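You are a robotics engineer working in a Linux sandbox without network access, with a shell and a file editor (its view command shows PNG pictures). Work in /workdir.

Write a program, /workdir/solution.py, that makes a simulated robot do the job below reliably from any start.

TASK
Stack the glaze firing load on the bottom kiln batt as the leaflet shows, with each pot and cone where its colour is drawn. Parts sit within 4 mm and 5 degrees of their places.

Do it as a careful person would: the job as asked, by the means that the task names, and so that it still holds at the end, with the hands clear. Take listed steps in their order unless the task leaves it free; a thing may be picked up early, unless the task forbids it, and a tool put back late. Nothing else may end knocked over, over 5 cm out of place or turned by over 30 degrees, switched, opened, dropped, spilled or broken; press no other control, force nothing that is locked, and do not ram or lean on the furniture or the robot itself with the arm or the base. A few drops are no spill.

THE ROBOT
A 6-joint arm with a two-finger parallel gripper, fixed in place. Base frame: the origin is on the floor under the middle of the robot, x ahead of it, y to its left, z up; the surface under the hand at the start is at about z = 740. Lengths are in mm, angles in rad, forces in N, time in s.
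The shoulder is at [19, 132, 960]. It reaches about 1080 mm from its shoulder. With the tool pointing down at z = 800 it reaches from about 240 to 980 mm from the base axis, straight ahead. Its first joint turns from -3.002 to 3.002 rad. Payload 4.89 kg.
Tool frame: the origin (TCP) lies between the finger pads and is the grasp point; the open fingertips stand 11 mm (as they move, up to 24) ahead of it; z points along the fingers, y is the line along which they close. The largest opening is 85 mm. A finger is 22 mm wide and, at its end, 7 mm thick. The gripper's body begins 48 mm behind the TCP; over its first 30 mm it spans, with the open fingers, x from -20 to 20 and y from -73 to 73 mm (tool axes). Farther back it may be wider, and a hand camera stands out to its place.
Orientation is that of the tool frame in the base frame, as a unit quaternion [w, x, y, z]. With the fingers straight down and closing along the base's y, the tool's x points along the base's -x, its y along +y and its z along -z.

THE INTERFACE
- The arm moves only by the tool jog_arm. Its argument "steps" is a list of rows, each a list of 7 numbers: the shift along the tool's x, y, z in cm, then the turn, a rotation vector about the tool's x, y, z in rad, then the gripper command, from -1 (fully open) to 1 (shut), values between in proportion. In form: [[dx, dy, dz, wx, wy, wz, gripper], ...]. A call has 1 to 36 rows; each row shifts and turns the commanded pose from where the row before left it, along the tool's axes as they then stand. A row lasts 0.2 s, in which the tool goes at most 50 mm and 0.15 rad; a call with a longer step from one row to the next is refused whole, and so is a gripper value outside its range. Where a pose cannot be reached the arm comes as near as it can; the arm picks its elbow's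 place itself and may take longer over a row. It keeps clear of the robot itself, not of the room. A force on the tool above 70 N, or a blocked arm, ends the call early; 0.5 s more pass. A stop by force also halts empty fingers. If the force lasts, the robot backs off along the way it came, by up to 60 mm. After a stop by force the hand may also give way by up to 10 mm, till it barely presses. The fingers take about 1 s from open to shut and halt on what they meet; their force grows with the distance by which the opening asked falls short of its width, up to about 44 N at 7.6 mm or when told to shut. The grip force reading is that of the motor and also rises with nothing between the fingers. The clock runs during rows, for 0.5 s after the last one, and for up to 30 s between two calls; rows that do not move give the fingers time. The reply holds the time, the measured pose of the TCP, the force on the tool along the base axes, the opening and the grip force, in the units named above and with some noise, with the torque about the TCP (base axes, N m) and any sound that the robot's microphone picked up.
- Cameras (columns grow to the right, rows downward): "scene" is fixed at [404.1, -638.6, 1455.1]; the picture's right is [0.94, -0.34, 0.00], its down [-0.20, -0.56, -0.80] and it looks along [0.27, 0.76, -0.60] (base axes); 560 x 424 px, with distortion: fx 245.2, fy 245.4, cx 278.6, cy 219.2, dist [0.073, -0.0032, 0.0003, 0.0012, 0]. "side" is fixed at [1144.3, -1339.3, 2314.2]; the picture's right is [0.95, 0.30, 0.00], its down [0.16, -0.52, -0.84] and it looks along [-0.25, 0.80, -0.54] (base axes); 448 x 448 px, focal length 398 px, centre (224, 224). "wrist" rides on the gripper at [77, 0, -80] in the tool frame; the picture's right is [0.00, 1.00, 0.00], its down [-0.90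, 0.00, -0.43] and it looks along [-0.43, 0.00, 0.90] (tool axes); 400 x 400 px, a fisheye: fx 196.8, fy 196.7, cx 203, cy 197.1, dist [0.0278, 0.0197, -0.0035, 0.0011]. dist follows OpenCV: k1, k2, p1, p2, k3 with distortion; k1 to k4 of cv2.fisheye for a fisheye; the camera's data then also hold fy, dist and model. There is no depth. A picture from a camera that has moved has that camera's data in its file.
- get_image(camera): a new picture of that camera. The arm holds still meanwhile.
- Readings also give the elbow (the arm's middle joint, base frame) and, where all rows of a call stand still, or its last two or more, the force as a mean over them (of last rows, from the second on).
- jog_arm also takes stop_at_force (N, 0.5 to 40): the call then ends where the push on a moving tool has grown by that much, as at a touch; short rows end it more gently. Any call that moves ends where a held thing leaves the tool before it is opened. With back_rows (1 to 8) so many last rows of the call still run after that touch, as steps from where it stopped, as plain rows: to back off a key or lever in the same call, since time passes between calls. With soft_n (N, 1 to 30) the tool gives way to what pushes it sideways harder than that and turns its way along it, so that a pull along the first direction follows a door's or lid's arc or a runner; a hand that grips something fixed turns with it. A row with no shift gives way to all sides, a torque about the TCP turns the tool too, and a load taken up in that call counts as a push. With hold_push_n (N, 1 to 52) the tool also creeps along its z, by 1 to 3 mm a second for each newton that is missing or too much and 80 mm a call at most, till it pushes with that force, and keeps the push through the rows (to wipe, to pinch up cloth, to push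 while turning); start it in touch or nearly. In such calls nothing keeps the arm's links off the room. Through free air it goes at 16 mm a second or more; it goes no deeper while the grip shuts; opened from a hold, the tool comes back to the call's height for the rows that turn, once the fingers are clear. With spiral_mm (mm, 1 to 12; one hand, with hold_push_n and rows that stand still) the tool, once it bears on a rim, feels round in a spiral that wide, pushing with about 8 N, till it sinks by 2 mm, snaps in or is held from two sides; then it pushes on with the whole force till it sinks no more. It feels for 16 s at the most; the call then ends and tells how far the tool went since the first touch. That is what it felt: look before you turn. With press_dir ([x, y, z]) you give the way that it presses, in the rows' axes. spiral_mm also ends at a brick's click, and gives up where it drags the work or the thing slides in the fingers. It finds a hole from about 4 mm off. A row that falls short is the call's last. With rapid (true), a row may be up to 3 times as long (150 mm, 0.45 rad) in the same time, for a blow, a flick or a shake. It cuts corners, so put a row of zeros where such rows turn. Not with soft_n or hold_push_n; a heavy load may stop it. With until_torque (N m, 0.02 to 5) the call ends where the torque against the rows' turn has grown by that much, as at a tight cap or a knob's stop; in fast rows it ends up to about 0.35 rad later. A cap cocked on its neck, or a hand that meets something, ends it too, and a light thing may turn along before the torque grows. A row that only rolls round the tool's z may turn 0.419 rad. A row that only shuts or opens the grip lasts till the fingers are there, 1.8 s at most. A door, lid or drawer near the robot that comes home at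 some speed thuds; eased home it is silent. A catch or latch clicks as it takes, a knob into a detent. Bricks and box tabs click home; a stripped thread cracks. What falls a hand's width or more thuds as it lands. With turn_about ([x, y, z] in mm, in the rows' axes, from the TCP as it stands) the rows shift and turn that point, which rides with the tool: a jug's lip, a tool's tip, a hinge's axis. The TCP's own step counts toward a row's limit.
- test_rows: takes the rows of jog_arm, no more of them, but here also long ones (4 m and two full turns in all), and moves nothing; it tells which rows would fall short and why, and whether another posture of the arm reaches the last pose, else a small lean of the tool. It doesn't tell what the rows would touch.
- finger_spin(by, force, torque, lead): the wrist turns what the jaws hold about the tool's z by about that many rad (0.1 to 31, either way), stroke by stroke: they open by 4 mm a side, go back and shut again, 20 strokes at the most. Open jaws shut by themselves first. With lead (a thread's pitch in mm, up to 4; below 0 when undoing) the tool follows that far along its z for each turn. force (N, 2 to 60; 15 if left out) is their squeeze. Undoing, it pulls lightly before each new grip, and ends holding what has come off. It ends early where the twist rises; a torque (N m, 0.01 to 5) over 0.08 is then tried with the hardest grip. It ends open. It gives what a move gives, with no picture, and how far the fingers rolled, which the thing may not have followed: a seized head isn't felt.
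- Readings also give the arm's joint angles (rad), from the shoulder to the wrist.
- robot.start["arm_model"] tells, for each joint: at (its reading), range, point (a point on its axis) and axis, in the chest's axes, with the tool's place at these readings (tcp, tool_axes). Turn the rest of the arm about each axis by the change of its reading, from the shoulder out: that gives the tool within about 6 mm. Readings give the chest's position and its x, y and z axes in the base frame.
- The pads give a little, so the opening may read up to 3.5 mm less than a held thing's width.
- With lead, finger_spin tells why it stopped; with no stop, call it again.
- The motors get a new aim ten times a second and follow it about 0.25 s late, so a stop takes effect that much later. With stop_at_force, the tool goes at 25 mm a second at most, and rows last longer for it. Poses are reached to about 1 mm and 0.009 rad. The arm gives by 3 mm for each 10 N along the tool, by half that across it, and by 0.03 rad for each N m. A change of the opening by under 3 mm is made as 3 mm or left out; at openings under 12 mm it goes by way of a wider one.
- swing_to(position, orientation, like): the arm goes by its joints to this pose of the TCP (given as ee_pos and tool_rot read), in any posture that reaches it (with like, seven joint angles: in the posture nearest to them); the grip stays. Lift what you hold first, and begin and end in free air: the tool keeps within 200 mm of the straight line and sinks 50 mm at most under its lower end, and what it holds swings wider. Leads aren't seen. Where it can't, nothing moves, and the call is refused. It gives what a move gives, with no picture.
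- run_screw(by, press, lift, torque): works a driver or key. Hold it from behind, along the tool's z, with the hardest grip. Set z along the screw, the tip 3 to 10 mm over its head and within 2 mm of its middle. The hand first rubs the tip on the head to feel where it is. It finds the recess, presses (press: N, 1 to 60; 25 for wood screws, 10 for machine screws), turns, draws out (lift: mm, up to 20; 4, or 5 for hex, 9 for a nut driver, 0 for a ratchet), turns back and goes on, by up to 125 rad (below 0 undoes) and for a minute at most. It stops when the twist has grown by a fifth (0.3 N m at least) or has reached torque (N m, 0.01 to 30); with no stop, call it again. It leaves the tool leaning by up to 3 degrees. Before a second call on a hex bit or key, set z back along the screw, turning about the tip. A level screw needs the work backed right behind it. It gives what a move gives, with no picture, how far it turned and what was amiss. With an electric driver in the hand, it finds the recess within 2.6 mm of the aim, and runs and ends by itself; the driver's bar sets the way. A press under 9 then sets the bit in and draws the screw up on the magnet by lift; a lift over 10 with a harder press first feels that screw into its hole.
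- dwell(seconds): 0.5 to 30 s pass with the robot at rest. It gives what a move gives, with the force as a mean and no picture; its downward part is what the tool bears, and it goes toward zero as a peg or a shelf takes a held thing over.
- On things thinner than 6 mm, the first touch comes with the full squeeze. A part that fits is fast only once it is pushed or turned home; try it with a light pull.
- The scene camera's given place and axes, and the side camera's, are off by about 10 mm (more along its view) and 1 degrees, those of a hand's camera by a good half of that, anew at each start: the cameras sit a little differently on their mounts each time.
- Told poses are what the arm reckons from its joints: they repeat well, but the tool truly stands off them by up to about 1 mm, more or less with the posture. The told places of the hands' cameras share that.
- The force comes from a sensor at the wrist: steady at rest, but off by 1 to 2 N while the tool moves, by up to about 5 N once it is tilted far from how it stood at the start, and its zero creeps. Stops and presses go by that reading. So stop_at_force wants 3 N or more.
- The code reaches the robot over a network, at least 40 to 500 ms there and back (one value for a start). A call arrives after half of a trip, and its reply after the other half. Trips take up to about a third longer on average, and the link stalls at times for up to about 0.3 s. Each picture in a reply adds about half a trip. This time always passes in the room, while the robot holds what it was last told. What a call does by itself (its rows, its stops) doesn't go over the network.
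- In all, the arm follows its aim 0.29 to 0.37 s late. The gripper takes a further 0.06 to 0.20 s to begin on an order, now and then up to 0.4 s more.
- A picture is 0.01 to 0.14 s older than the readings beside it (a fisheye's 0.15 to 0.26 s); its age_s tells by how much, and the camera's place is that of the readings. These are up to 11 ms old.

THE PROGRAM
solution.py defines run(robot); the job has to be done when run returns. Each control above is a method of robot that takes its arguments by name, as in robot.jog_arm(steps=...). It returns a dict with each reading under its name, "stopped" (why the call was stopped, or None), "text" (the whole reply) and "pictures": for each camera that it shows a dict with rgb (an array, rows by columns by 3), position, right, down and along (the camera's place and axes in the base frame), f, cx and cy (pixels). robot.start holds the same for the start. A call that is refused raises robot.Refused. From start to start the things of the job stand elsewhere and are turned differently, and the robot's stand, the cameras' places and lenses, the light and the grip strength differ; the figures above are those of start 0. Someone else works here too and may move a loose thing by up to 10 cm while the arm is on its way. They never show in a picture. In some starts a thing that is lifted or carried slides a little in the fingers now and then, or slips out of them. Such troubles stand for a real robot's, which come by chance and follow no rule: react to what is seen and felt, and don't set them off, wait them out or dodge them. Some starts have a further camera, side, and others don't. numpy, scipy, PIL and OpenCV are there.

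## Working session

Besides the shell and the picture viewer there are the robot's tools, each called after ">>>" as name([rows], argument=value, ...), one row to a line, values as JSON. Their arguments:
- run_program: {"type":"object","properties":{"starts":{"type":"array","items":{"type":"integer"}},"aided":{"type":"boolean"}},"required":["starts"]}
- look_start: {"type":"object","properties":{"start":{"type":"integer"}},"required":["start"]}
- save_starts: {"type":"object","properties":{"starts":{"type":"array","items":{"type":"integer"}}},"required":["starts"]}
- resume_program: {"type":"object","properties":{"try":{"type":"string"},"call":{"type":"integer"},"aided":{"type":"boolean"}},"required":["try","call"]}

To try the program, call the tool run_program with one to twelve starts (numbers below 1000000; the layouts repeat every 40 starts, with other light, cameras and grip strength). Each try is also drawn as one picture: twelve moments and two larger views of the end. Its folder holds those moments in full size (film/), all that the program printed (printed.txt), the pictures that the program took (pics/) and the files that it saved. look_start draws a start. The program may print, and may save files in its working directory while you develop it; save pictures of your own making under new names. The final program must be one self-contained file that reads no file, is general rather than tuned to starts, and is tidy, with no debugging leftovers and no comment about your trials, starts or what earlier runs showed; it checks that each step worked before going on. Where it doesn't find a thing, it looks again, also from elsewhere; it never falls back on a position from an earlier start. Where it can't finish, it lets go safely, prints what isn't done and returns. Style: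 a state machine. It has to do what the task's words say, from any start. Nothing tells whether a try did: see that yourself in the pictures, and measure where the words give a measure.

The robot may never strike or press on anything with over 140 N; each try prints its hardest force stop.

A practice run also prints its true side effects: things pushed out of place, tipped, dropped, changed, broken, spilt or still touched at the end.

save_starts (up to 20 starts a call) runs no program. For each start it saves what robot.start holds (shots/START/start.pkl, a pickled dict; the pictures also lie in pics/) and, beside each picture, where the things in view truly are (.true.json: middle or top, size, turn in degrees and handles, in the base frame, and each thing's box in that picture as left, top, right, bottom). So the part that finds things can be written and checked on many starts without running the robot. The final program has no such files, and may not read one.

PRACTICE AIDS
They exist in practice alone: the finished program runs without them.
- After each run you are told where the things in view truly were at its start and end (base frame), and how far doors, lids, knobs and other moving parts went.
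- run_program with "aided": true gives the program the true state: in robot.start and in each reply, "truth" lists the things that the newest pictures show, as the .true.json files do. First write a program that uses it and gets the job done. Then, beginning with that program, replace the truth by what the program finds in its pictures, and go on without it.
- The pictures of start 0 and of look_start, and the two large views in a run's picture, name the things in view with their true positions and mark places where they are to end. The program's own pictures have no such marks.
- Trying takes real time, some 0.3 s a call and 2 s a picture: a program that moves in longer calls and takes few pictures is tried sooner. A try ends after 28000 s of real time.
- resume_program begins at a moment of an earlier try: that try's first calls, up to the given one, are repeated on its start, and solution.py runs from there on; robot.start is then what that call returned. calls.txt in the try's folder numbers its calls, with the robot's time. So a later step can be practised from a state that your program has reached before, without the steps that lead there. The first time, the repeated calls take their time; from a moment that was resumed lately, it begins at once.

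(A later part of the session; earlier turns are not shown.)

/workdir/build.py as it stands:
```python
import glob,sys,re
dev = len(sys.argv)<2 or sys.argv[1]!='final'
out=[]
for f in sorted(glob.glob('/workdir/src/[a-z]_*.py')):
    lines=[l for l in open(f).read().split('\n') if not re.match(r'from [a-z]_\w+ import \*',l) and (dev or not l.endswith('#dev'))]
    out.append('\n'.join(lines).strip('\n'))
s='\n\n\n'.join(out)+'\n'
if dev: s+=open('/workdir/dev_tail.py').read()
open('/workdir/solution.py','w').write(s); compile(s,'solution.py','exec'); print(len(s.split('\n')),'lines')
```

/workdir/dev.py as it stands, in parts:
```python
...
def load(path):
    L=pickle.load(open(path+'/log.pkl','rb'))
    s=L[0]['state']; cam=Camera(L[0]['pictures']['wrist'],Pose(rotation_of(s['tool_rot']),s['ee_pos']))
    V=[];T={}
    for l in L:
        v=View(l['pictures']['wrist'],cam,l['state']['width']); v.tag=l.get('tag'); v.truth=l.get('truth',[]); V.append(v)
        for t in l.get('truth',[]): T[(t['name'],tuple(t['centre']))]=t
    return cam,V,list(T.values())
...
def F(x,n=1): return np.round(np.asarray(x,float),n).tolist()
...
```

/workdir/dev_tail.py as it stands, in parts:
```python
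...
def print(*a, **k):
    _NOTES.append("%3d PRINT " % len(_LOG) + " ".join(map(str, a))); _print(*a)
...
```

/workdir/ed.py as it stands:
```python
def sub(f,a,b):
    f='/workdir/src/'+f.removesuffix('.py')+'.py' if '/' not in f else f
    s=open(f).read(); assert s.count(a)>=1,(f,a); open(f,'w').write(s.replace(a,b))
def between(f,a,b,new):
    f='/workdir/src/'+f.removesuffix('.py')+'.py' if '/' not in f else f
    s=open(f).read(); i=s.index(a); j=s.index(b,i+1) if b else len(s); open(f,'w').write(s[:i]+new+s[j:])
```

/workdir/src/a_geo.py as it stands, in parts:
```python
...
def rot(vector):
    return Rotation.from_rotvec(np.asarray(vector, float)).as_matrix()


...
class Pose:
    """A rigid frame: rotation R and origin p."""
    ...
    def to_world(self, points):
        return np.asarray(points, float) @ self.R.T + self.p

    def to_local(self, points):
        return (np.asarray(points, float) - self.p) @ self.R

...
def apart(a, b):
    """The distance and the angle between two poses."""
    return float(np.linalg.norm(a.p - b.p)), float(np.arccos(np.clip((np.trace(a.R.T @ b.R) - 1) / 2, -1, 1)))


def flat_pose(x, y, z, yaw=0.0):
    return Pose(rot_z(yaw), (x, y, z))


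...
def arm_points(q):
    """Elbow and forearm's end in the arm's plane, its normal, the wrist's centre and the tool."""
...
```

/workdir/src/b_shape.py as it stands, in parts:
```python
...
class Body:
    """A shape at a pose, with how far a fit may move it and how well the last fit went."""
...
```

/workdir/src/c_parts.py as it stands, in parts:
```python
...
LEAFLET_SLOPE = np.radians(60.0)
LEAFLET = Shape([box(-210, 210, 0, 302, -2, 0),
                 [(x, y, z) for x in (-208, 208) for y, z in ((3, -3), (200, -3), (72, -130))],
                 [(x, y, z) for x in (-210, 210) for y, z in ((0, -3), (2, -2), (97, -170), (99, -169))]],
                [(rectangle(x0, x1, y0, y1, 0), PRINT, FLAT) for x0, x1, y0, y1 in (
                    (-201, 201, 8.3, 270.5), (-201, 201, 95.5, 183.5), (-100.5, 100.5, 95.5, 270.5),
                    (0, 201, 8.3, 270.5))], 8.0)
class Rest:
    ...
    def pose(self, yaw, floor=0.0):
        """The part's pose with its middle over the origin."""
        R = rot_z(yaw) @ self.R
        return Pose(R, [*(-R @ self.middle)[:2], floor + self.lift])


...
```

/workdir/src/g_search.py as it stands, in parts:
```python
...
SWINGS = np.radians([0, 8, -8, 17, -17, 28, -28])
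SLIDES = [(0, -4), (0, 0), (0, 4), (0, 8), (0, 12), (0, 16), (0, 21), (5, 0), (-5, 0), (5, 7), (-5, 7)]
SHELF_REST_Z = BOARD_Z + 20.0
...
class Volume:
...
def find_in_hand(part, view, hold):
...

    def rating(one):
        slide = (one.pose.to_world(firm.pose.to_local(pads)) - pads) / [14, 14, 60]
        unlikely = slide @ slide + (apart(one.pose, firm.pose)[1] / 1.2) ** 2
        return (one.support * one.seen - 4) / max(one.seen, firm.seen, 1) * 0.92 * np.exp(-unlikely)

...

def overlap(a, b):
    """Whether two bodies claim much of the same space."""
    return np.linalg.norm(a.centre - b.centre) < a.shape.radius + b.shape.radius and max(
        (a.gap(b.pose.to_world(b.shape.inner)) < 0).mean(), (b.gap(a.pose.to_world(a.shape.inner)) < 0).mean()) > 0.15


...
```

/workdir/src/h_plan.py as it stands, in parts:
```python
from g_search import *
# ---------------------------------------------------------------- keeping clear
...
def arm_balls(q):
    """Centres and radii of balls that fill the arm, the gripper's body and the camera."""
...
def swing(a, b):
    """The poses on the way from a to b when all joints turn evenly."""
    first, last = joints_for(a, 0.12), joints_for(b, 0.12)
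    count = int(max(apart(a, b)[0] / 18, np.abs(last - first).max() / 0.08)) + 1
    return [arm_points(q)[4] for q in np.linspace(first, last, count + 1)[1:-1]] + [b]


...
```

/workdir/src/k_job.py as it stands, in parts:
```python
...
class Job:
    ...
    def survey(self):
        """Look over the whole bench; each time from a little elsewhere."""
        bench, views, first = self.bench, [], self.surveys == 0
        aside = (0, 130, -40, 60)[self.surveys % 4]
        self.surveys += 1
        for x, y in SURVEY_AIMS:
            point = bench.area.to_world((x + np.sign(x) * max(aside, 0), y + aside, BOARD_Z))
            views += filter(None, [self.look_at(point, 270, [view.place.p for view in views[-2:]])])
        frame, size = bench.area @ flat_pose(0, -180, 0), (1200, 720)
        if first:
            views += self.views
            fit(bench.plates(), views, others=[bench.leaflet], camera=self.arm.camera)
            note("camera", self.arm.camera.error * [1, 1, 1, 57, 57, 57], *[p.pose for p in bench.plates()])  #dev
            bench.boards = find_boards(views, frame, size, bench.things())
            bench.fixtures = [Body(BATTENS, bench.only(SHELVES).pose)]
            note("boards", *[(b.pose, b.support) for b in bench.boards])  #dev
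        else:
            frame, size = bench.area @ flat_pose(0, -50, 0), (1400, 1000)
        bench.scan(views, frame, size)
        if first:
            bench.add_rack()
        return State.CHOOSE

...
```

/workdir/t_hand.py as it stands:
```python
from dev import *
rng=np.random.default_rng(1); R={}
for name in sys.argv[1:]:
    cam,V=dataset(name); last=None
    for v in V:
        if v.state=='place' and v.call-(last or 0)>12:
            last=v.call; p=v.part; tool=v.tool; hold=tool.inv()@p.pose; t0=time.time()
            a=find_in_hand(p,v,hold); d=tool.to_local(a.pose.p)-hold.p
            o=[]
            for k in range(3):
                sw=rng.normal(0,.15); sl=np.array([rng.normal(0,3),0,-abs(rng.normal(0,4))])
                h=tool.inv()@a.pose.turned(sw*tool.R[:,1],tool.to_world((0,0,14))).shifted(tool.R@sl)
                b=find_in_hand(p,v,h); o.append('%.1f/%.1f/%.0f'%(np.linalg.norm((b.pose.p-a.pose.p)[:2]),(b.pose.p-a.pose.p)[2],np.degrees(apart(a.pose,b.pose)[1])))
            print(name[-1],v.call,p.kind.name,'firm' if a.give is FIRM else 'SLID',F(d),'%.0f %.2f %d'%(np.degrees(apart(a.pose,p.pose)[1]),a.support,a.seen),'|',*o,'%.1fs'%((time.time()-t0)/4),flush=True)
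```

```bash
cd /workdir && export OMP_NUM_THREADS=1 OPENBLAS_NUM_THREADS=1; python - <<'E'
from ed import *
between('g_search','    def rating(one):','def overlap','''    def gain(one):
        """How many more edge points it explains, less a toll for the slide and the swing."""
        slide = (one.pose.to_world(firm.pose.to_local(pads)) - pads) / [4, 4, 12]
        toll = 4 + 0.05 * one.seen + slide @ slide + (apart(one.pose, firm.pose)[1] / 0.25) ** 2
        return one.support * one.seen - firm.support * max(firm.seen, one.seen) - toll if one.support > 0.35 else -1

    slid = max(tries, key=gain)
    return slid if gain(slid) > 0 else firm


''')
sub('g_search','SLIDES = [(0, -4), (0, 0), (0, 4), (0, 8), (0, 12), (0, 16), (0, 21), (5, 0), (-5, 0), (5, 7), (-5, 7)]',
 'SLIDES = [(0, down) for down in range(-4, 25, 4)] + [(ahead, down) for ahead in (-12, -6, 6, 12) for down in (0, 7)]')
E
python t_hand.py 009_start6 009_start0 > /tmp/a.txt & python t_hand.py 009_start1 009_start2 > /tmp/b.txt; wait; cat /tmp/a.txt /tmp/b.txt | cut -c1-110
```

```text
6 55 setter firm [-0.1, -0.5, -0.0] 0 0.60 71 | 1.3/1.3/2 0.1/-0.2/0 0.2/0.2/0 0.4s
6 69 setter firm [-0.4, 0.5, -0.0] 0 0.59 76 | 0.1/0.2/0 0.2/-0.3/1 1.0/1.7/4 0.4s
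6 83 setter firm [-0.2, -0.5, 0.0] 0 0.59 72 | 1.5/-0.6/0 0.6/-0.2/0 2.1/-0.8/1 0.4s
6 97 pot firm [-0.1, 0.8, 0.1] 0 0.62 86 | 0.2/-0.2/0 0.1/-0.1/0 0.2/-0.3/0 0.6s
6 111 pot firm [-0.7, 0.6, -0.0] 0 0.65 86 | 0.1/0.2/0 0.0/0.0/0 0.0/0.1/0 0.6s
6 125 pot firm [0.6, -0.4, -0.1] 0 0.60 84 | 0.4/0.7/0 0.5/0.7/0 0.4/0.7/0 0.6s
6 139 prop firm [-0.8, -0.0, -0.0] 1 0.56 69 | 0.3/-0.8/1 0.3/-0.7/1 0.1/-0.4/0 0.5s
6 171 pot SLID [-4.1, 1.1, -0.4] 0 0.75 87 | 0.1/-0.0/0 0.1/-0.0/0 0.1/-0.0/0 0.6s
6 185 prop firm [-0.3, 0.6, -0.0] 1 0.56 67 | 0.1/-0.4/1 0.1/-0.5/1 0.1/-0.4/1 0.6s
6 260 prop SLID [-9.4, 1.4, 7.2] 2 0.76 78 | 0.1/-0.1/0 0.1/-0.0/0 0.1/-0.1/0 0.6s
0 55 setter firm [-0.3, -0.8, -0.1] 0 0.65 71 | 0.2/0.3/0 0.5/0.6/0 0.3/0.4/0 0.5s
0 69 setter firm [-0.7, -0.3, -0.0] 0 0.60 72 | 0.0/0.0/0 0.2/0.3/0 0.3/-0.2/0 0.5s
0 83 setter firm [0.4, -0.2, 0.1] 1 0.67 76 | 0.2/-0.4/0 0.3/-0.5/0 0.2/-0.5/0 0.5s
0 97 pot firm [-0.5, 0.1, 0.0] 1 0.64 86 | 0.3/-0.2/0 0.3/-0.3/0 0.1/-0.1/0 0.6s
0 111 pot firm [0.6, -1.2, -0.1] 0 0.66 86 | 0.5/0.6/0 0.4/0.6/0 0.1/0.7/1 0.6s
0 125 pot firm [-0.2, -0.6, -0.0] 0 0.63 86 | 0.2/0.6/0 0.3/0.8/0 0.2/0.6/0 0.7s
0 139 prop firm [-0.7, 0.8, -0.0] 0 0.63 66 | 0.4/-1.0/1 0.3/-0.8/1 0.4/-1.0/1 0.6s
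0 154 prop firm [-0.5, -0.0, -0.0] 0 0.60 68 | 0.2/-0.5/0 0.1/-0.3/0 0.6/0.9/0 0.8s
0 178 prop firm [0.4, -0.6, 0.0] 0 0.60 69 | 0.2/-0.6/1 0.2/-0.7/1 0.2/-0.7/1 0.6s
0 201 shelf firm [-1.0, -0.3, -0.2] 0 0.77 253 | 0.0/0.2/0 0.0/0.0/0 0.0/0.0/0 1.0s
0 217 pot firm [-0.0, -0.8, -0.0] 0 0.69 86 | 0.1/-0.0/0 0.1/0.2/0 0.1/-0.1/0 0.6s
0 231 pot firm [0.7, -0.7, 0.0] 0 0.68 86 | 0.3/-0.5/0 0.2/-0.3/0 0.2/-0.3/0 0.6s
0 245 holder firm [-1.2, 0.8, -0.0] 1 0.71 125 | 0.2/-0.4/1 0.2/-0.3/0 0.2/-0.3/1 0.6s
0 259 cone firm [-0.7, -0.1, -0.0] 0 0.52 28 | 1.5/-2.5/2 0.7/1.0/4 1.7/-3.0/3 0.4s
0 275 cone firm [-0.6, 0.1, -0.0] 0 0.52 29 | 0.8/0.9/3 1.6/3.0/1 0.9/1.2/3 0.4s
0 290 cone firm [-0.8, 0.6, -0.0] 0 0.49 24 | 2.3/-5.6/5 2.3/-5.6/5 2.2/-5.4/5 0.4s
0 308 cone firm [-2.1, 0.2, -0.0] 1 0.55 26 | 1.3/-2.9/3 1.7/-3.7/4 0.2/0.8/1 0.4s
0 323 cone firm [-0.9, 0.6, -0.0] 1 0.69 24 | 1.0/-2.0/4 1.8/-3.4/6 0.3/0.2/3 0.4s
1 54 setter firm [-0.5, 0.7, 0.0] 0 0.62 71 | 1.3/1.3/2 0.2/0.3/0 0.3/0.4/1 0.4s
1 68 setter firm [-0.2, -0.2, -0.0] 0 0.68 73 | 0.1/-0.1/1 0.2/-0.2/1 0.1/-0.1/1 0.5s
1 82 setter firm [-1.2, 0.3, -0.0] 0 0.59 71 | 0.3/0.4/0 0.2/-0.2/0 0.2/0.2/0 0.4s
1 96 pot firm [-0.3, 0.6, 0.0] 0 0.60 83 | 0.9/2.4/1 0.6/-0.9/0 1.0/2.6/1 0.6s
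1 110 pot firm [-0.1, 0.1, -0.1] 0 0.69 84 | 0.5/0.8/0 0.6/0.9/0 0.6/0.8/0 0.6s
1 124 pot firm [-0.6, 0.6, 0.0] 0 0.61 84 | 0.9/2.0/0 0.2/-0.3/0 1.2/3.0/1 0.6s
1 138 prop firm [-0.3, 0.2, 0.0] 0 0.59 70 | 0.4/-0.9/1 0.6/-1.2/1 0.5/-1.1/1 0.5s
1 153 prop firm [-0.1, -0.2, -0.1] 1 0.71 69 | 0.3/-0.9/1 0.2/-0.7/1 0.3/-0.9/1 0.6s
1 168 prop firm [-0.6, 0.4, -0.0] 1 0.63 70 | 0.2/0.1/0 0.2/-0.6/1 0.2/-0.5/0 0.6s
1 191 shelf firm [0.3, -0.1, -0.0] 0 0.68 302 | 0.0/-0.0/0 0.0/0.0/0 0.0/-0.0/0 0.8s
1 208 pot firm [0.4, 0.6, 0.0] 1 0.61 86 | 0.1/-0.4/0 1.5/3.3/1 1.4/2.8/1 0.6s
1 222 pot firm [-0.0, -0.3, -0.0] 0 0.63 83 | 0.1/-0.1/0 2.1/4.9/1 0.3/0.6/0 0.6s
1 236 holder firm [-0.4, 0.6, -0.0] 0 0.69 123 | 0.0/-0.1/0 0.0/0.0/0 0.0/-0.3/0 0.5s
1 250 cone firm [0.3, 0.7, 0.0] 0 0.56 22 | 0.8/-1.5/4 1.6/-3.6/6 10.6/4.1/5 0.4s
1 267 cone firm [-1.4, 0.7, -0.0] 0 0.60 21 | 1.1/2.0/2 4.2/2.3/4 0.1/0.8/3 0.4s
1 286 cone firm [-0.6, 0.5, -0.0] 0 0.66 24 | 0.3/0.1/4 0.6/-1.1/6 5.7/0.1/13 0.4s
2 54 setter firm [-0.5, -0.6, -0.1] 1 0.59 71 | 0.3/0.4/0 0.6/0.7/0 0.7/0.9/0 0.5s
2 68 setter firm [-0.7, -0.1, -0.0] 0 0.63 72 | 0.3/-0.3/1 0.2/-0.2/0 0.7/0.9/0 0.5s
2 82 setter firm [0.5, -0.4, 0.0] 0 0.52 68 | 1.5/-0.8/0 1.8/-1.0/1 1.7/-0.9/1 0.5s
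2 96 pot firm [-0.3, 0.2, -0.1] 0 0.62 82 | 0.5/0.7/0 0.4/0.7/0 0.3/0.5/0 0.6s
2 110 pot firm [0.1, 0.7, -0.1] 0 0.61 84 | 0.6/1.2/0 0.3/0.7/0 0.5/1.0/0 0.6s
2 124 pot firm [0.7, -0.1, -0.1] 0 0.62 87 | 0.2/0.2/0 0.2/0.3/0 0.2/0.3/0 0.6s
2 138 prop firm [0.2, -0.5, -0.1] 0 0.57 70 | 0.6/1.3/1 0.5/1.1/1 0.5/1.3/1 0.6s
2 157 prop firm [1.5, -0.9, 0.0] 0 0.45 73 | 0.1/-0.1/0 0.1/-0.4/0 0.1/-0.3/0 0.6s
2 176 prop firm [-1.0, 0.9, -0.0] 1 0.60 72 | 0.3/-1.0/0 0.4/-1.4/1 0.3/-1.0/0 0.6s
2 205 shelf firm [-1.1, -0.3, -0.2] 0 0.81 279 | 0.0/0.0/0 0.0/0.1/0 0.0/0.0/0 0.8s
2 220 pot firm [0.2, -0.7, -0.1] 0 0.65 86 | 0.2/0.4/0 0.3/0.5/0 0.5/0.7/0 0.6s
2 234 pot firm [0.8, -0.6, -0.1] 0 0.63 82 | 0.3/0.4/0 0.4/0.4/0 0.3/0.3/0 0.6s
2 248 holder firm [-0.6, -0.6, -0.1] 0 0.70 126 | 0.1/0.2/0 0.1/0.2/0 0.1/0.3/0 0.5s
2 262 cone firm [-1.6, 0.1, -0.0] 0 0.67 31 | 0.5/-0.9/7 3.4/0.6/0 2.6/3.3/0 0.4s
2 277 cone firm [-0.7, 0.6, -0.0] 1 0.74 33 | 1.9/1.5/5 1.6/1.0/6 1.5/0.8/7 0.4s
2 292 cone firm [-1.5, -0.5, 0.0] 0 0.73 30 | 3.8/0.7/5 3.1/2.5/2 1.7/0.8/6 0.4s
```

```bash
cd /workdir && python - <<'E'
from ed import *
sub('k_job','bench, views, first = self.bench, [], self.surveys == 0','bench, views, first = self.bench, [], not self.bench.fixtures')
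E
python build.py
```

```text
2166 lines
```

>>> run_program(starts=[3,4,5,6,13,18,21,22,26,27,29,9], aided=true)

```text
start 3: the simulator could not run this start; take another

start 4: the simulator could not run this start; take another

start 5: the simulator could not run this start; take another

start 6: the program ran to its end; ended at 855 s after 352 calls; force stops 0; side effects: none; picture: runs/010_start6/film.png
truly, at the start (base frame, mm): bottom kiln batt middle [817.0, 83.0, 750.0], turned 168.0 degrees; kiln prop middle [527.0, -295.0, 776.0], turned -47.0 degrees; round setter middle [926.0, -289.0, 754.0], turned 124.0 degrees; kiln prop middle [582.0, -255.0, 776.0], turned 149.0 degrees; round setter middle [953.0, -173.0, 754.0], turned -169.0 degrees; kiln prop middle [643.0, -104.0, 785.0], turned 158.0 degrees; round setter middle [899.0, -78.0, 754.0], turned 89.0 degrees; blue thumb pot middle [838.0, -152.0, 771.0], turned -98.0 degrees; yellow thumb pot middle [738.0, -301.0, 771.0], turned -74.0 degrees; teal thumb pot middle [824.0, -268.0, 771.0], turned 90.0 degrees; pink thumb pot middle [749.0, -165.0, 771.0], turned -60.0 degrees; green thumb pot middle [743.0, -92.0, 771.0], turned 90.0 degrees; perforated shelf middle [726.0, 405.0, 773.0], turned 89.0 degrees; cone holder middle [948.0, 280.0, 757.0], turned -6.0 degrees; red firing cone middle [844.0, 463.0, 779.0], turned 89.0 degrees; white firing cone middle [842.0, 343.0, 779.0], turned 89.0 degrees
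truly, at the end (base frame, mm): bottom kiln batt middle [817.0, 83.0, 750.0], turned 168.0 degrees; kiln prop middle [916.0, 121.0, 788.0], turned -6.0 degrees; round setter middle [826.0, 118.0, 757.0], turned 151.0 degrees; kiln prop middle [744.0, 158.0, 788.0], turned -174.0 degrees; round setter middle [752.0, 64.0, 757.0], turned -136.0 degrees; kiln prop middle [806.0, 26.0, 788.0], turned 173.0 degrees; round setter middle [870.0, 40.0, 757.0], turned 96.0 degrees; blue thumb pot middle [871.0, 40.0, 779.0], turned -76.0 degrees; yellow thumb pot middle [826.0, 118.0, 779.0], turned -43.0 degrees; teal thumb pot middle [753.0, 64.0, 779.0], turned 114.0 degrees; pink thumb pot middle [877.0, 34.0, 848.0], turned -46.0 degrees; green thumb pot middle [746.0, 61.0, 848.0], turned 105.0 degrees; perforated shelf middle [818.0, 82.0, 822.0], turned 168.0 degrees; cone holder middle [826.0, 129.0, 834.0], turned -12.0 degrees; red firing cone middle [862.0, 121.0, 860.0], turned 46.0 degrees; white firing cone middle [829.0, 128.0, 860.0], turned 49.0 degrees
The load is stacked.
calls 352 real 2417 cpu 129

start 13: the simulator could not run this start; take another

start 18: the simulator could not run this start; take another

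start 21: the program ran to its end; ended at 1026 s after 405 calls; force stops 0; side effects: none; picture: runs/010_start21/film.png
truly, at the start (base frame, mm): bottom kiln batt middle [806.0, 135.0, 750.0], turned 180.0 degrees; kiln prop middle [558.0, -215.0, 776.0], turned -131.0 degrees; round setter middle [917.0, -244.0, 754.0], turned -127.0 degrees; kiln prop middle [474.0, -96.0, 776.0], turned 156.0 degrees; round setter middle [924.0, -141.0, 754.0], turned -76.0 degrees; kiln prop middle [655.0, 227.0, 776.0], turned -143.0 degrees; round setter middle [809.0, -2.0, 752.0], turned 8.0 degrees; blue thumb pot middle [728.0, -24.0, 771.0], turned -6.0 degrees; yellow thumb pot middle [729.0, -224.0, 771.0], turned 88.0 degrees; teal thumb pot middle [810.0, -226.0, 771.0], turned 88.0 degrees; pink thumb pot middle [842.0, -137.0, 771.0], turned 156.0 degrees; green thumb pot middle [729.0, -144.0, 771.0], turned -126.0 degrees; perforated shelf middle [724.0, 421.0, 773.0], turned 100.0 degrees; cone holder middle [938.0, 509.0, 757.0], turned -76.0 degrees; red firing cone middle [828.0, 501.0, 779.0], turned 100.0 degrees; white firing cone middle [850.0, 383.0, 779.0], turned 100.0 degrees
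truly, at the end (base frame, mm): bottom kiln batt middle [806.0, 135.0, 750.0], turned 180.0 degrees; kiln prop middle [894.0, 193.0, 788.0], turned -83.0 degrees; kiln prop middle [805.0, 77.0, 788.0], turned -169.0 degrees; round setter middle [746.0, 104.0, 757.0], turned -58.0 degrees; kiln prop middle [718.0, 194.0, 788.0], turned -144.0 degrees; round setter middle [865.0, 103.0, 757.0], turned 9.0 degrees; blue thumb pot middle [866.0, 102.0, 779.0], turned 5.0 degrees; teal thumb pot middle [746.0, 104.0, 779.0], turned 117.0 degrees; pink thumb pot middle [870.0, 99.0, 848.0], turned 168.0 degrees; green thumb pot middle [739.0, 99.0, 848.0], turned -104.0 degrees; perforated shelf middle [805.0, 135.0, 822.0], turned 180.0 degrees; cone holder middle [942.0, 508.0, 757.0], turned -73.0 degrees; red firing cone middle [828.0, 501.0, 779.0], turned 100.0 degrees; white firing cone middle [850.0, 383.0, 779.0], turned 100.0 degrees; grey firing cone middle [839.0, 442.0, 779.0], turned 100.0 degrees; ware board middle [798.0, 434.0, 754.0], turned 100.0 degrees
pick: the fingers shut to 21 mm on the holder
recover: the arm fell short of a pose
pick: the fingers shut to 21 mm on the holder
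recover: the arm fell short of a pose
pick: the fingers met something on the way to the holder
pick: the fingers met something on the way to the holder
pick: the fingers met something on the way to the holder
pick: the fingers met something on the way to the holder
pick: the fingers met something on the way to the holder
pick: the fingers met something on the way to the holder
pick: the fingers met something on the way to the holder
pick: the fingers met something on the way to the holder
pick: the fingers met something on the way to the holder
pick: the fingers met something on the way to the holder
pick: the fingers met something on the way to the holder
pick: the fingers met something on the way to the holder
pick: the fingers met something on the way to the holder
Not done: step 7: terracotta holder at [0.0, -48.0] on the shelf
Not done: step 8: red cone at [-36.0, 0.0] on the holder
Not done: step 8: white cone at [0.0, 0.0] on the holder
Not done: step 8: grey cone at [36.0, 0.0] on the holder
calls 405 real 2510 cpu 149

start 22: the simulator could not run this start; take another

start 26: the program did not end by itself; ended at 138 s after 59 calls; force stops 0; side effects: none; picture: runs/010_start26/film.png
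truly, at the start (base frame, mm): bottom kiln batt middle [870.0, 76.0, 750.0], turned 160.0 degrees; kiln prop middle [551.0, -340.0, 776.0], turned -35.0 degrees; round setter middle [992.0, -333.0, 754.0], turned -77.0 degrees; kiln prop middle [730.0, -226.0, 785.0], turned -170.0 degrees; round setter middle [864.0, -123.0, 754.0], turned -17.0 degrees; kiln prop middle [716.0, -77.0, 776.0], turned 114.0 degrees; round setter middle [965.0, -197.0, 754.0], turned 4.0 degrees; blue thumb pot middle [796.0, -235.0, 771.0], turned 27.0 degrees; yellow thumb pot middle [801.0, -333.0, 771.0], turned 92.0 degrees; teal thumb pot middle [912.0, -316.0, 771.0], turned 44.0 degrees; pink thumb pot middle [879.0, -242.0, 771.0], turned 92.0 degrees; green thumb pot middle [780.0, -162.0, 771.0], turned 119.0 degrees; perforated shelf middle [770.0, 333.0, 773.0], turned 92.0 degrees; cone holder middle [960.0, 425.0, 757.0], turned 106.0 degrees; red firing cone middle [885.0, 398.0, 779.0], turned 92.0 degrees; white firing cone middle [890.0, 278.0, 779.0], turned 92.0 degrees
truly, at the end (base frame, mm): bottom kiln batt middle [870.0, 76.0, 750.0], turned 160.0 degrees; kiln prop middle [551.0, -340.0, 776.0], turned -35.0 degrees; round setter middle [992.0, -333.0, 754.0], turned -77.0 degrees; kiln prop middle [730.0, -226.0, 785.0], turned -170.0 degrees; round setter middle [864.0, -123.0, 754.0], turned -17.0 degrees; kiln prop middle [716.0, -77.0, 776.0], turned 114.0 degrees; round setter middle [965.0, -197.0, 754.0], turned 4.0 degrees; blue thumb pot middle [796.0, -235.0, 771.0], turned 27.0 degrees; yellow thumb pot middle [801.0, -333.0, 771.0], turned 92.0 degrees; teal thumb pot middle [912.0, -316.0, 771.0], turned 44.0 degrees; pink thumb pot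 middle [879.0, -242.0, 771.0], turned 92.0 degrees; green thumb pot middle [780.0, -162.0, 771.0], turned 119.0 degrees; perforated shelf middle [770.0, 333.0, 773.0], turned 92.0 degrees; cone holder middle [960.0, 425.0, 757.0], turned 106.0 degrees; red firing cone middle [885.0, 398.0, 779.0], turned 92.0 degrees; white firing cone middle [890.0, 278.0, 779.0], turned 92.0 degrees
overview: the batt and the shelf weren't found

start 27: the simulator could not run this start; take another

start 29: the program ran to its end; ended at 907 s after 331 calls; force stops 0; side effects: none; picture: runs/010_start29/film.png
truly, at the start (base frame, mm): bottom kiln batt middle [845.0, 174.0, 750.0], turned -7.0 degrees; kiln prop middle [638.0, -244.0, 785.0], turned 10.0 degrees; round setter middle [874.0, -252.0, 754.0], turned -157.0 degrees; kiln prop middle [573.0, -67.0, 753.0], turned 83.0 degrees; round setter middle [953.0, -150.0, 754.0], turned -167.0 degrees; kiln prop middle [655.0, 247.0, 776.0], turned -1.0 degrees; round setter middle [905.0, -42.0, 754.0], turned 90.0 degrees; blue thumb pot middle [824.0, -42.0, 771.0], turned 90.0 degrees; yellow thumb pot middle [726.0, -136.0, 771.0], turned 37.0 degrees; teal thumb pot middle [770.0, -224.0, 771.0], turned 69.0 degrees; pink thumb pot middle [870.0, -122.0, 771.0], turned -39.0 degrees; green thumb pot middle [724.0, -49.0, 771.0], turned -150.0 degrees; perforated shelf middle [717.0, 435.0, 773.0], turned 89.0 degrees; cone holder middle [923.0, 523.0, 757.0], turned -151.0 degrees; red firing cone middle [835.0, 494.0, 779.0], turned 89.0 degrees; white firing cone middle [834.0, 374.0, 779.0], turned 89.0 degrees
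truly, at the end (base frame, mm): bottom kiln batt middle [845.0, 174.0, 750.0], turned -7.0 degrees; kiln prop middle [926.0, 105.0, 788.0], turned 46.0 degrees; round setter middle [789.0, 212.0, 757.0], turned -126.0 degrees; kiln prop middle [852.0, 231.0, 788.0], turned -171.0 degrees; round setter middle [910.0, 198.0, 757.0], turned -147.0 degrees; kiln prop middle [752.0, 126.0, 788.0], turned -12.0 degrees; round setter middle [842.0, 138.0, 757.0], turned 107.0 degrees; blue thumb pot middle [790.0, 212.0, 779.0], turned 112.0 degrees; yellow thumb pot middle [842.0, 137.0, 779.0], turned 67.0 degrees; teal thumb pot middle [909.0, 199.0, 779.0], turned 105.0 degrees; pink thumb pot middle [785.0, 216.0, 848.0], turned -21.0 degrees; green thumb pot middle [916.0, 201.0, 848.0], turned -126.0 degrees; perforated shelf middle [846.0, 173.0, 822.0], turned -7.0 degrees; cone holder middle [841.0, 124.0, 834.0], turned 174.0 degrees; red firing cone middle [807.0, 128.0, 860.0], turned 112.0 degrees; white firing cone middle [843.0, 125.0, 860.0], turned 113.0 degrees
The load is stacked.
calls 331 real 2492 cpu 143

start 9: the program did not end by itself; ended at 116 s after 45 calls; force stops 0; side effects: none; picture: runs/010_start9/film.png
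truly, at the start (base frame, mm): bottom kiln batt middle [850.0, 179.0, 750.0], turned 175.0 degrees; kiln prop middle [548.0, -235.0, 776.0], turned 23.0 degrees; round setter middle [942.0, -213.0, 754.0], turned 165.0 degrees; kiln prop middle [603.0, -101.0, 753.0], turned -94.0 degrees; round setter middle [892.0, -127.0, 754.0], turned 3.0 degrees; kiln prop middle [651.0, 124.0, 776.0], turned -172.0 degrees; round setter middle [945.0, 2.0, 754.0], turned 129.0 degrees; blue thumb pot middle [829.0, -14.0, 771.0], turned 142.0 degrees; yellow thumb pot middle [760.0, -228.0, 771.0], turned -164.0 degrees; teal thumb pot middle [835.0, -211.0, 771.0], turned 89.0 degrees; pink thumb pot middle [809.0, -135.0, 771.0], turned 61.0 degrees; green thumb pot middle [758.0, -34.0, 771.0], turned 89.0 degrees; perforated shelf middle [710.0, 434.0, 773.0], turned 95.0 degrees; cone holder middle [928.0, 519.0, 757.0], turned -100.0 degrees; red firing cone middle [822.0, 503.0, 779.0], turned 95.0 degrees; white firing cone middle [832.0, 383.0, 779.0], turned 95.0 degrees
truly, at the end (base frame, mm): bottom kiln batt middle [850.0, 179.0, 750.0], turned 175.0 degrees; kiln prop middle [548.0, -235.0, 776.0], turned 23.0 degrees; round setter middle [942.0, -213.0, 754.0], turned 165.0 degrees; kiln prop middle [603.0, -101.0, 753.0], turned -94.0 degrees; round setter middle [892.0, -127.0, 754.0], turned 3.0 degrees; kiln prop middle [651.0, 124.0, 776.0], turned -172.0 degrees; round setter middle [945.0, 2.0, 754.0], turned 129.0 degrees; blue thumb pot middle [829.0, -14.0, 771.0], turned 142.0 degrees; yellow thumb pot middle [760.0, -228.0, 771.0], turned -164.0 degrees; teal thumb pot middle [835.0, -211.0, 771.0], turned 89.0 degrees; pink thumb pot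 middle [809.0, -135.0, 771.0], turned 61.0 degrees; green thumb pot middle [758.0, -34.0, 771.0], turned 89.0 degrees; perforated shelf middle [710.0, 434.0, 773.0], turned 95.0 degrees; cone holder middle [928.0, 519.0, 757.0], turned -100.0 degrees; red firing cone middle [822.0, 503.0, 779.0], turned 95.0 degrees; white firing cone middle [832.0, 383.0, 779.0], turned 95.0 degrees
```

```bash
cd /workdir; free -m; cat /sys/fs/cgroup/memory.max /sys/fs/cgroup/memory.peak /sys/fs/cgroup/memory.events 2>/dev/null; ls runs | tail -14; ls runs/010_start9 runs/010_start26; cat runs/010_start9/printed.txt; tail -5 runs/010_start9/calls.txt; tail -5 runs/010_start26/calls.txt; df -h /workdir /tmp
```

```text
               total        used        free      shared  buff/cache   available
Mem:            3984         352        3430          13         424        3632
Swap:              0           0           0
009_start5
009_start6
010_start13
010_start18
010_start21
010_start22
010_start26
010_start27
010_start29
010_start3
010_start4
010_start5
010_start6
010_start9
runs/010_start26:
calls.txt
film
film.png
pics
printed.txt
solution.py

runs/010_start9:
calls.txt
film
film.png
pics
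printed.txt
solution.py
41 104.1 s get_image
42 109.2 s jog_arm
43 109.6 s get_image
44 115.1 s jog_arm
45 115.5 s get_image
55 130.3 s get_image
56 134.6 s jog_arm
57 134.7 s get_image
58 137.5 s jog_arm
59 137.6 s get_image
Filesystem      Size  Used Avail Use% Mounted on
/dev/vda        252G  2.6G   79G   4% /
/dev/vda        252G  2.6G   79G   4% /
```

```bash
cd /workdir && dmesg 2>/dev/null | tail -8; cat rp.py; ls runs/010_start3 runs/010_start13; cat runs/010_start3/printed.txt | head; wc -l runs/010_start*/calls.txt; grep -v "review\|track" runs/010_start21/notes.txt | awk '$1>=255 && $1<=330' | cut -c1-210 | head -60
```

```text
"""Replay a recorded try with the solution.py that made it (or the current one), stopping at a call."""
import sys,pickle,glob,os,types,importlib.util
os.environ['LOUD']=os.environ.get('LOUD','')
import numpy as np,cv2
np.set_printoptions(suppress=True,linewidth=200)
class Stop(Exception): pass
class Fake:
    class Refused(Exception): pass
    def __init__(s,start,log,upto): s.start,s.log,s.i,s.upto=start,log,0,upto
    def __getattr__(s,n):
        def f(**k):
            if s.i>=min(s.upto,len(s.log)): raise Stop
            m,kk,o=s.log[s.i]; s.i+=1
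            if m!=n: print('diverged at',s.i); raise Stop
            return o
        return f
def module(path):
    spec=importlib.util.spec_from_file_location('sol',path); m=importlib.util.module_from_spec(spec); spec.loader.exec_module(m); return m
def replay(name,upto=10**9,own=True):
    r=glob.glob('/workdir/runs/'+name)[0]; st,L,_=pickle.load(open(r+'/log.pkl','rb'))
    m=module(r+'/solution.py' if own else '/workdir/solution.py')
    job=m.Job(m._Rec(Fake(st,L,upto)))
    try: job.run()
    except Stop: pass
    return m,job,L
runs/010_start13:
pics
printed.txt
solution.py

runs/010_start3:
pics
printed.txt
solution.py
  405 runs/010_start21/calls.txt
   59 runs/010_start26/calls.txt
  331 runs/010_start29/calls.txt
  352 runs/010_start6/calls.txt
   45 runs/010_start9/calls.txt
 1192 total
260 1807 recheck white cone <848.7 382.6 749.5 y-19.8 t1.0> 0.90 41
260 1807 recheck terracotta holder <941.9 507.6 748.9 y106.9 t0.8> 0.71 647
260 1807 found terracotta holder <941.7 507.5 749.0 y106.8 t0.0> 0.71 True
260 1807 recheck red cone <825.2 499.8 750.3 y99.5 t0.6> 0.64 182
260 1807 found red cone <825.3 500.1 749.0 y99.7 t0.0> 0.61 True
260 1807 recheck grey cone <837.4 438.6 751.7 y113.9 t3.3> 0.45 124
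260 1807 found grey cone <837.4 438.6 751.7 y113.9 t3.3> 0.45 False
260 1807 == CHOOSE
260 1808 plan step 7: terracotta holder at [0.0, -48.0] on the shelf <941.7 507.5 749.0 y106.8 t0.0> 8.83 ((3 0.70 0.00) -0.84) [0.23 1.31 0.68 2.52 1.10 -0.66]
260 1808 == LOCATE
262 1819 locate [-0.41 -0.49 -0.00] 0.79 0.92 219 (0.92 0.99 0.98)
262 1819 == PICK
264 PRINT pick: the fingers met something on the way to the holder
264 1829 == RECOVER
265 1833 == SEEK
271 1857 recheck white cone <846.9 382.4 751.8 y-19.3 t0.2> 0.80 55
271 1857 found white cone <848.1 383.1 749.0 y-17.1 t0.0> 0.75 True
271 1857 recheck terracotta holder <941.7 507.5 749.1 y106.7 t0.6> 0.72 638
271 1857 found terracotta holder <941.6 507.5 749.0 y106.7 t0.0> 0.72 True
271 1857 recheck red cone <825.4 500.1 750.5 y101.5 t0.4> 0.51 152
271 1857 found red cone <825.3 500.2 749.0 y102.2 t0.0> 0.48 True
271 1857 recheck grey cone <836.2 441.4 750.8 y101.4 t0.2> 0.35 210
271 1858 candidates grey cone (<837.5 449.0 751.6 y49.8 t4.4> 0.39 0.91) (<836.2 441.4 750.8 y101.4 t0.2> 0.41 0.85)
271 1858 found grey cone <837.5 449.0 751.6 y49.8 t4.4> 0.35 False
271 1858 == CHOOSE
271 1858 plan step 7: terracotta holder at [0.0, -48.0] on the shelf <941.6 507.5 749.0 y106.7 t0.0> 10.25 ((3 0.70 0.00) -0.84) [0.23 1.31 0.68 2.52 1.10 -0.66]
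271 1858 == LOCATE
273 1873 locate [-0.13 -0.29 -0.00] 0.79 0.91 219 (0.91 0.99 0.95)
273 1873 == PICK
275 PRINT pick: the fingers met something on the way to the holder
275 1884 == RECOVER
276 1890 == SEEK
282 1912 recheck white cone <846.7 382.2 752.1 y-19.7 t0.2> 0.76 55
282 1912 found white cone <847.9 383.0 749.0 y-17.5 t0.0> 0.73 True
282 1912 recheck terracotta holder <941.6 507.4 749.0 y106.6 t0.5> 0.72 638
282 1912 found terracotta holder <941.4 507.4 749.0 y106.7 t0.0> 0.72 True
282 1913 recheck red cone <825.2 499.9 750.7 y100.5 t0.4> 0.51 154
282 1913 found red cone <825.1 500.0 749.0 y102.0 t0.0> 0.49 True
282 1913 recheck grey cone <837.0 448.5 750.6 y49.7 t3.1> 0.35 178
282 1913 candidates grey cone (<836.1 441.3 750.5 y-18.9 t0.2> 0.44 0.86) (<837.0 448.5 750.6 y49.7 t3.1> 0.39 0.90)
282 1913 found grey cone <836.0 441.3 749.0 y-19.2 t0.0> 0.35 True
282 1913 == CHOOSE
282 1914 plan step 7: terracotta holder at [0.0, -48.0] on the shelf <941.4 507.4 749.0 y106.7 t0.0> 11.10 ((2 0.70 0.00) -0.84) [0.22 1.30 0.69 2.52 1.09 -0.67]
282 1914 == LOCATE
284 1928 locate [-0.29 -0.27 -0.00] 0.81 0.91 219 (0.83 0.91 0.99 0.98)
284 1928 == PICK
286 PRINT pick: the fingers met something on the way to the holder
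286 1939 == RECOVER
287 1942 == SEEK
293 1964 recheck white cone <846.8 382.1 752.0 y-19.4 t0.3> 0.79 55
293 1964 found white cone <848.2 383.1 749.0 y-16.6 t0.0> 0.75 True
293 1965 recheck terracotta holder <941.5 507.4 749.3 y106.7 t0.4> 0.71 638
293 1965 found terracotta holder <941.5 507.4 749.0 y106.8 t0.0> 0.71 True
293 1965 recheck red cone <825.3 499.7 750.7 y101.3 t0.5> 0.53 152
293 1965 found red cone <825.2 499.8 749.0 y102.5 t0.0> 0.51 True
293 1965 recheck grey cone <836.0 441.2 751.3 y-18.4 t0.4> 0.36 185
293 1966 candidates grey cone (<836.1 441.2 751.3 y101.8 t0.3> 0.43 0.85) (<836.0 441.2 751.3 y-18.4 t0.4> 0.43 0.85)
293 1966 found grey cone <836.0 441.1 749.0 y100.9 t0.0> 0.33 True
293 1966 == CHOOSE
293 1966 plan step 7: terracotta holder at [0.0, -48.0] on the shelf <941.5 507.4 749.0 y106.8 t0.0> 11.76 ((3 0.70 0.00) -0.84) [0.23 1.31 0.68 2.52 1.10 -0.66]
```

```bash
cd /workdir && export OMP_NUM_THREADS=1 OPENBLAS_NUM_THREADS=1; cat > calls.py <<'E'
import sys,pickle,glob,numpy as np
st,L,_=pickle.load(open(glob.glob('/workdir/runs/'+sys.argv[1])[0]+'/log.pkl','rb'))
for i in range(int(sys.argv[2]),int(sys.argv[3])+1):
    n,k,o=L[i-1]
    if n=='get_image': print(i,'image'); continue
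    rows=np.array(k['steps'])
    print(i,len(rows),'rows',np.round(rows[:,:3].sum(0)*10,1),'g%.0f'%((1-rows[-1,6])*42.5),k.get('stop_at_force',''),'|',o['ee_pos'],o['ft_force'],o['width'],o['stopped'],*([o['joint angles'],o['text'][:int(sys.argv[4])]] if len(sys.argv)>4 else []))
E
python calls.py 010_start21 233 240 260; python calls.py 010_start21 263 265 200; grep -v "review\|track\|recheck\|found\|candid" runs/010_start21/notes.txt | awk '$1>=228 && $1<=236' | cut -c1-210
```

```text
233 16 rows [-291.   242.7  186.2] g85  | [938.8, 452.8, 847.0] [0.4, -1.1, -0.5] 84.8 None [0.253, 1.211, 0.0, 0.618, 2.269, 1.218, -0.637] clock: 555.2
ee_pos: [938.8, 452.8, 847.0]
tool_rot: [0.244, -0.449, 0.85, 0.127]
ft_force: [0.4, -1.1, -0.5]
mean force: [0.23, -1.23, -0.55]
torque: [0.16, 0.07, 0.1]
width: 84.8
finger_force: 0.0
joint angles: [0.253, 1.211, 0.0, 0.618, 2.269, 1.218, -0.637
234 image
235 4 rows [ 5.8 -0.1  8.1] g80  | [938.6, 451.6, 836.8] [0.4, -1.2, -0.6] 80.8 None [0.253, 1.22, 0.0, 0.627, 2.286, 1.218, -0.639] clock: 557.2
ee_pos: [938.6, 451.6, 836.8]
tool_rot: [0.244, -0.449, 0.85, 0.127]
ft_force: [0.4, -1.2, -0.6]
torque: [0.17, 0.07, 0.09]
width: 80.8
finger_force: 0.0
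joint angles: [0.253, 1.22, 0.0, 0.627, 2.286, 1.218, -0.639]
elbow: [445.3, 107.0, 1106.0]
j
236 13 rows [31.2  0.4 50.9] g80 6.0 | [939.6, 452.1, 785.2] [0.4, -0.9, -0.8] 80.8 None [0.251, 1.288, 0.0, 0.63, 2.367, 1.208, -0.644] clock: 560.7
ee_pos: [939.6, 452.1, 785.2]
tool_rot: [0.249, -0.451, 0.847, 0.13]
ft_force: [0.4, -0.9, -0.8]
torque: [0.14, 0.04, 0.09]
width: 80.8
finger_force: 0.1
joint angles: [0.251, 1.288, 0.0, 0.63, 2.367, 1.208, -0.644]
elbow: [454.2, 108.1, 1078.8]
j
237 2 rows [0. 0. 0.] g21  | [939.3, 452.0, 785.2] [-0.8, -0.9, 0.3] 21.2 None [0.251, 1.288, 0.0, 0.63, 2.363, 1.208, -0.642] clock: 562.9
ee_pos: [939.3, 452.0, 785.2]
tool_rot: [0.248, -0.451, 0.848, 0.131]
ft_force: [-0.8, -0.9, 0.3]
mean force: [-0.26, -1.02, -0.11]
torque: [0.16, -0.05, 0.03]
width: 21.2
finger_force: 0.4
joint angles: [0.251, 1.288, 0.0, 0.63, 2.363, 1.208, -0.
238 2 rows [0. 0. 0.] g80  | [940.1, 451.6, 785.4] [0.2, -0.3, -1.0] 80.8 None [0.251, 1.288, 0.0, 0.632, 2.368, 1.21, -0.642] clock: 565.0
ee_pos: [940.1, 451.6, 785.4]
tool_rot: [0.249, -0.45, 0.848, 0.129]
ft_force: [0.2, -0.3, -1.0]
mean force: [-0.18, -0.81, -0.73]
torque: [0.08, 0.02, 0.04]
width: 80.8
finger_force: 0.0
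joint angles: [0.251, 1.288, 0.0, 0.632, 2.368, 1.21, -0.64
239 5 rows [-33.2  -0.3 -52. ] g80  | [939.0, 453.0, 839.8] [-0.2, -0.9, -0.7] 80.8 None [0.251, 1.222, 0.0, 0.616, 2.276, 1.208, -0.641] clock: 566.9
ee_pos: [939.0, 453.0, 839.8]
tool_rot: [0.244, -0.449, 0.849, 0.132]
ft_force: [-0.2, -0.9, -0.7]
torque: [0.13, -0.01, 0.04]
width: 80.8
finger_force: 0.1
joint angles: [0.251, 1.222, 0.0, 0.616, 2.276, 1.208, -0.641]
elbow: [445.1, 106.0, 1105.
240 8 rows [  2.5  48.2 -52.3] g85  | [884.3, 461.4, 886.0] [0.8, -0.6, -0.8] 84.8 None [0.33, 1.08, 0.0, 0.691, 2.091, 1.421, -0.436] clock: 571.7
ee_pos: [884.3, 461.4, 886.0]
tool_rot: [0.162, -0.379, 0.909, 0.065]
ft_force: [0.8, -0.6, -0.8]
mean force: [0.56, -0.57, -0.74]
torque: [0.11, 0.1, 0.07]
width: 84.8
finger_force: 0.2
joint angles: [0.33, 1.08, 0.0, 0.691, 2.091, 1.421, -0.436]
263 4 rows [ 6.8 -0.1  7.7] g80  | [941.2, 461.1, 836.4] [0.0, -1.5, -0.2] 80.4 None [0.232, 1.225, 0.0, 0.689, 2.443, 1.091, -0.661] clock: 635.9
ee_pos: [941.2, 461.1, 836.4]
tool_rot: [0.297, -0.461, 0.819, 0.17]
ft_force: [0.0, -1.5, -0.2]
torque: [0.17, 0.03, 0.1]
width: 80.4
finger_force: 0.1
joint angles: [0.232, 1.225, 0.0, 
264 13 rows [38.8 -0.1 45.8] g80 6.0 | [940.2, 459.6, 805.6] [0.1, -0.8, -1.2] 80.4 stopped in row 13: the arm was blocked (upper arm on something outside); the commanded pose is now the measured one [0.234, 1.257, 0.0, 0.717, 2.525, 1.101, -0.667] clock: 640.2
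ee_pos: [940.2, 459.6, 805.6]
tool_rot: [0.306, -0.464, 0.815, 0.162]
ft_force: [0.1, -0.8, -1.2]
torque: [0.18, -0.01, 0.06]
width: 80.4
finger_force: 0.1
joint angles: [0.234, 1.257, 0.
265 4 rows [-26.5  -0.8 -31. ] g80  | [940.3, 459.6, 846.3] [0.5, -1.4, -1.4] 80.4 None [0.234, 1.203, 0.0, 0.719, 2.471, 1.101, -0.667] clock: 641.9
ee_pos: [940.3, 459.6, 846.3]
tool_rot: [0.305, -0.465, 0.815, 0.162]
ft_force: [0.5, -1.4, -1.4]
torque: [0.25, 0.03, 0.12]
width: 80.4
finger_force: 0.1
joint angles: [0.234, 1.203, 0.0
229 1648 touch True [0.02 0.50 0.62] [-0.30 -0.60 -0.10]
231 1656 == CHECK
232 1658 check <0.0 -0.1 0.0 y-44.9 t0.0> 0.67 108
232 1658 == CHOOSE
232 1658 plan step 7: terracotta holder at [0.0, -48.0] on the shelf <937.7 508.9 749.0 y103.6 t0.0> 8.86 ((2 0.56 0.00) -0.84) [0.25 1.30 0.63 2.36 1.21 -0.64]
232 1658 == LOCATE
234 1667 locate [-0.35 -0.35 -0.00] 0.82 0.89 219 (0.89 0.99 0.98 0.98)
234 1667 == PICK
```

```bash
cd /workdir && export OMP_NUM_THREADS=1 OPENBLAS_NUM_THREADS=1; grep "plates\|boards\|camera" runs/010_start21/notes.txt | cut -c1-250; cat > t.py <<'E'
from dev import *
import re
st,L,_=pickle.load(open('runs/010_start21/log.pkl','rb'))
line=[l for l in open('runs/010_start21/notes.txt') if 'plates' in l][-1]
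m=re.findall(r'<([-\d.]+) ([-\d.]+) ([-\d.]+) y([-\d.]+)',line)[2]; m=list(map(float,m))
lf=Body(LEAFLET,flat_pose(*m[:3],np.radians(m[3]))@Pose(rot((LEAFLET_SLOPE,0,0))))
for c in (233,236,251,263,264,275,286):
    o=L[c-1][2]; q=np.delete(o['joint angles'],2); C,R=arm_balls(q); sk=lf.pose.to_world(LEAFLET.skin)
    d,i=cKDTree(sk).query(C); k=(d-R).argmin(); print(c,F(q,3),F(d[k]-R[k]),k,F(C[k]),F(sk[i[k]]),o['elbow'],F(arm_points(q)[0]),(o['stopped'] or '')[:70])
print(F(lf.pose.to_world(LEAFLET.pieces[0])))
print([t for t in L[1][2].get('truth',[]) if 'leaf' in t['name']]); print({t['name'] for l in L for t in l[2].get('truth',[])})
E
python t.py; ls runs/010_start21/film
```

```text
 13   52 plates <806.0 135.2 740.0 y179.7 t0.0> <723.5 420.7 769.5 y100.5 t0.0> <557.3 176.1 743.5 y84.8 t60.0> 0.74 0.69 0.46
 21   91 plates <805.8 135.2 740.0 y179.6 t0.0> <723.3 420.7 769.5 y100.4 t0.0> <557.3 176.3 743.5 y84.8 t60.0> 0.77 0.71 [-5.69 0.47 -8.99 0.37 0.41 1.12] [0.01 -0.01]
 45  187 camera [-5.61 0.55 -8.63 0.40 0.38 1.13] <805.8 135.1 740.0 y179.6 t0.0> <723.3 420.5 769.2 y100.5 t0.0>
 45  188 boards (<777.5 -136.9 740.0 y88.4 t0.0> 0.52) (<796.6 434.0 740.0 y100.5 t0.0> 0.51)
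233 [0.253, 1.211, 0.618, 2.269, 1.218, -0.637] 43.4 7 [367.8, 222.1, 1093.0] [409.5, 218.1, 1005.0] [443.0, 107.0, 1110.1] [445.1, 99.6, 1109.6] 
236 [0.251, 1.288, 0.63, 2.367, 1.208, -0.644] 14.0 8 [399.1, 229.4, 1072.0] [410.2, 226.2, 1005.0] [454.2, 108.1, 1078.8] [455.3, 101.4, 1078.6] 
251 [0.223, 1.279, 0.731, 2.555, 1.1, -0.642] 15.1 7 [382.3, 214.6, 1068.7] [408.8, 210.1, 1005.0] [455.0, 97.0, 1082.0] [457.0, 90.0, 1082.3] 
263 [0.232, 1.225, 0.689, 2.443, 1.091, -0.661] 36.1 7 [374.2, 216.0, 1088.0] [408.8, 210.1, 1005.0] [448.0, 99.0, 1104.1] [449.1, 91.9, 1104.1] 
264 [0.234, 1.257, 0.717, 2.525, 1.101, -0.667] 24.4 7 [377.5, 217.6, 1076.6] [409.5, 218.1, 1005.0] [451.8, 100.1, 1090.7] [453.2, 93.7, 1091.2] stopped in row 13: the arm was blocked (upper arm on something outside
275 [0.232, 1.257, 0.716, 2.519, 1.093, -0.66] 24.2 7 [378.0, 216.9, 1076.6] [408.8, 210.1, 1005.0] [451.8, 100.1, 1091.1] [453.4, 92.9, 1091.2] stopped in row 13: the arm was blocked (upper arm on something outside
286 [0.22, 1.255, 0.723, 2.519, 1.091, -0.677] 23.7 7 [380.3, 213.0, 1077.3] [408.8, 210.1, 1005.0] [452.8, 95.0, 1092.1] [454.2, 88.2, 1092.0] stopped in row 13: the arm was blocked (upper arm on something outside
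[[536.5, -32.7, 742.5], [574.6, 385.6, 742.5], [424.2, 399.3, 1004.0], [386.2, -19.0, 1004.0], [538.3, -32.8, 743.5], [576.3, 385.4, 743.5], [426.0, 399.1, 1005.0], [387.9, -19.2, 1005.0]]
[]
{'kiln prop', 'cone holder', 'perforated shelf', 'white firing cone', 'teal thumb pot', 'green thumb pot', 'yellow thumb pot', 'pink thumb pot', 'bottom kiln batt', 'red firing cone', 'blue thumb pot', 'round setter'}
00_0s.png
01_40s.png
02_71s.png
03_138s.png
04_179s.png
05_249s.png
06_312s.png
07_433s.png
08_537s.png
09_746s.png
10_878s.png
11_1026s.png
```

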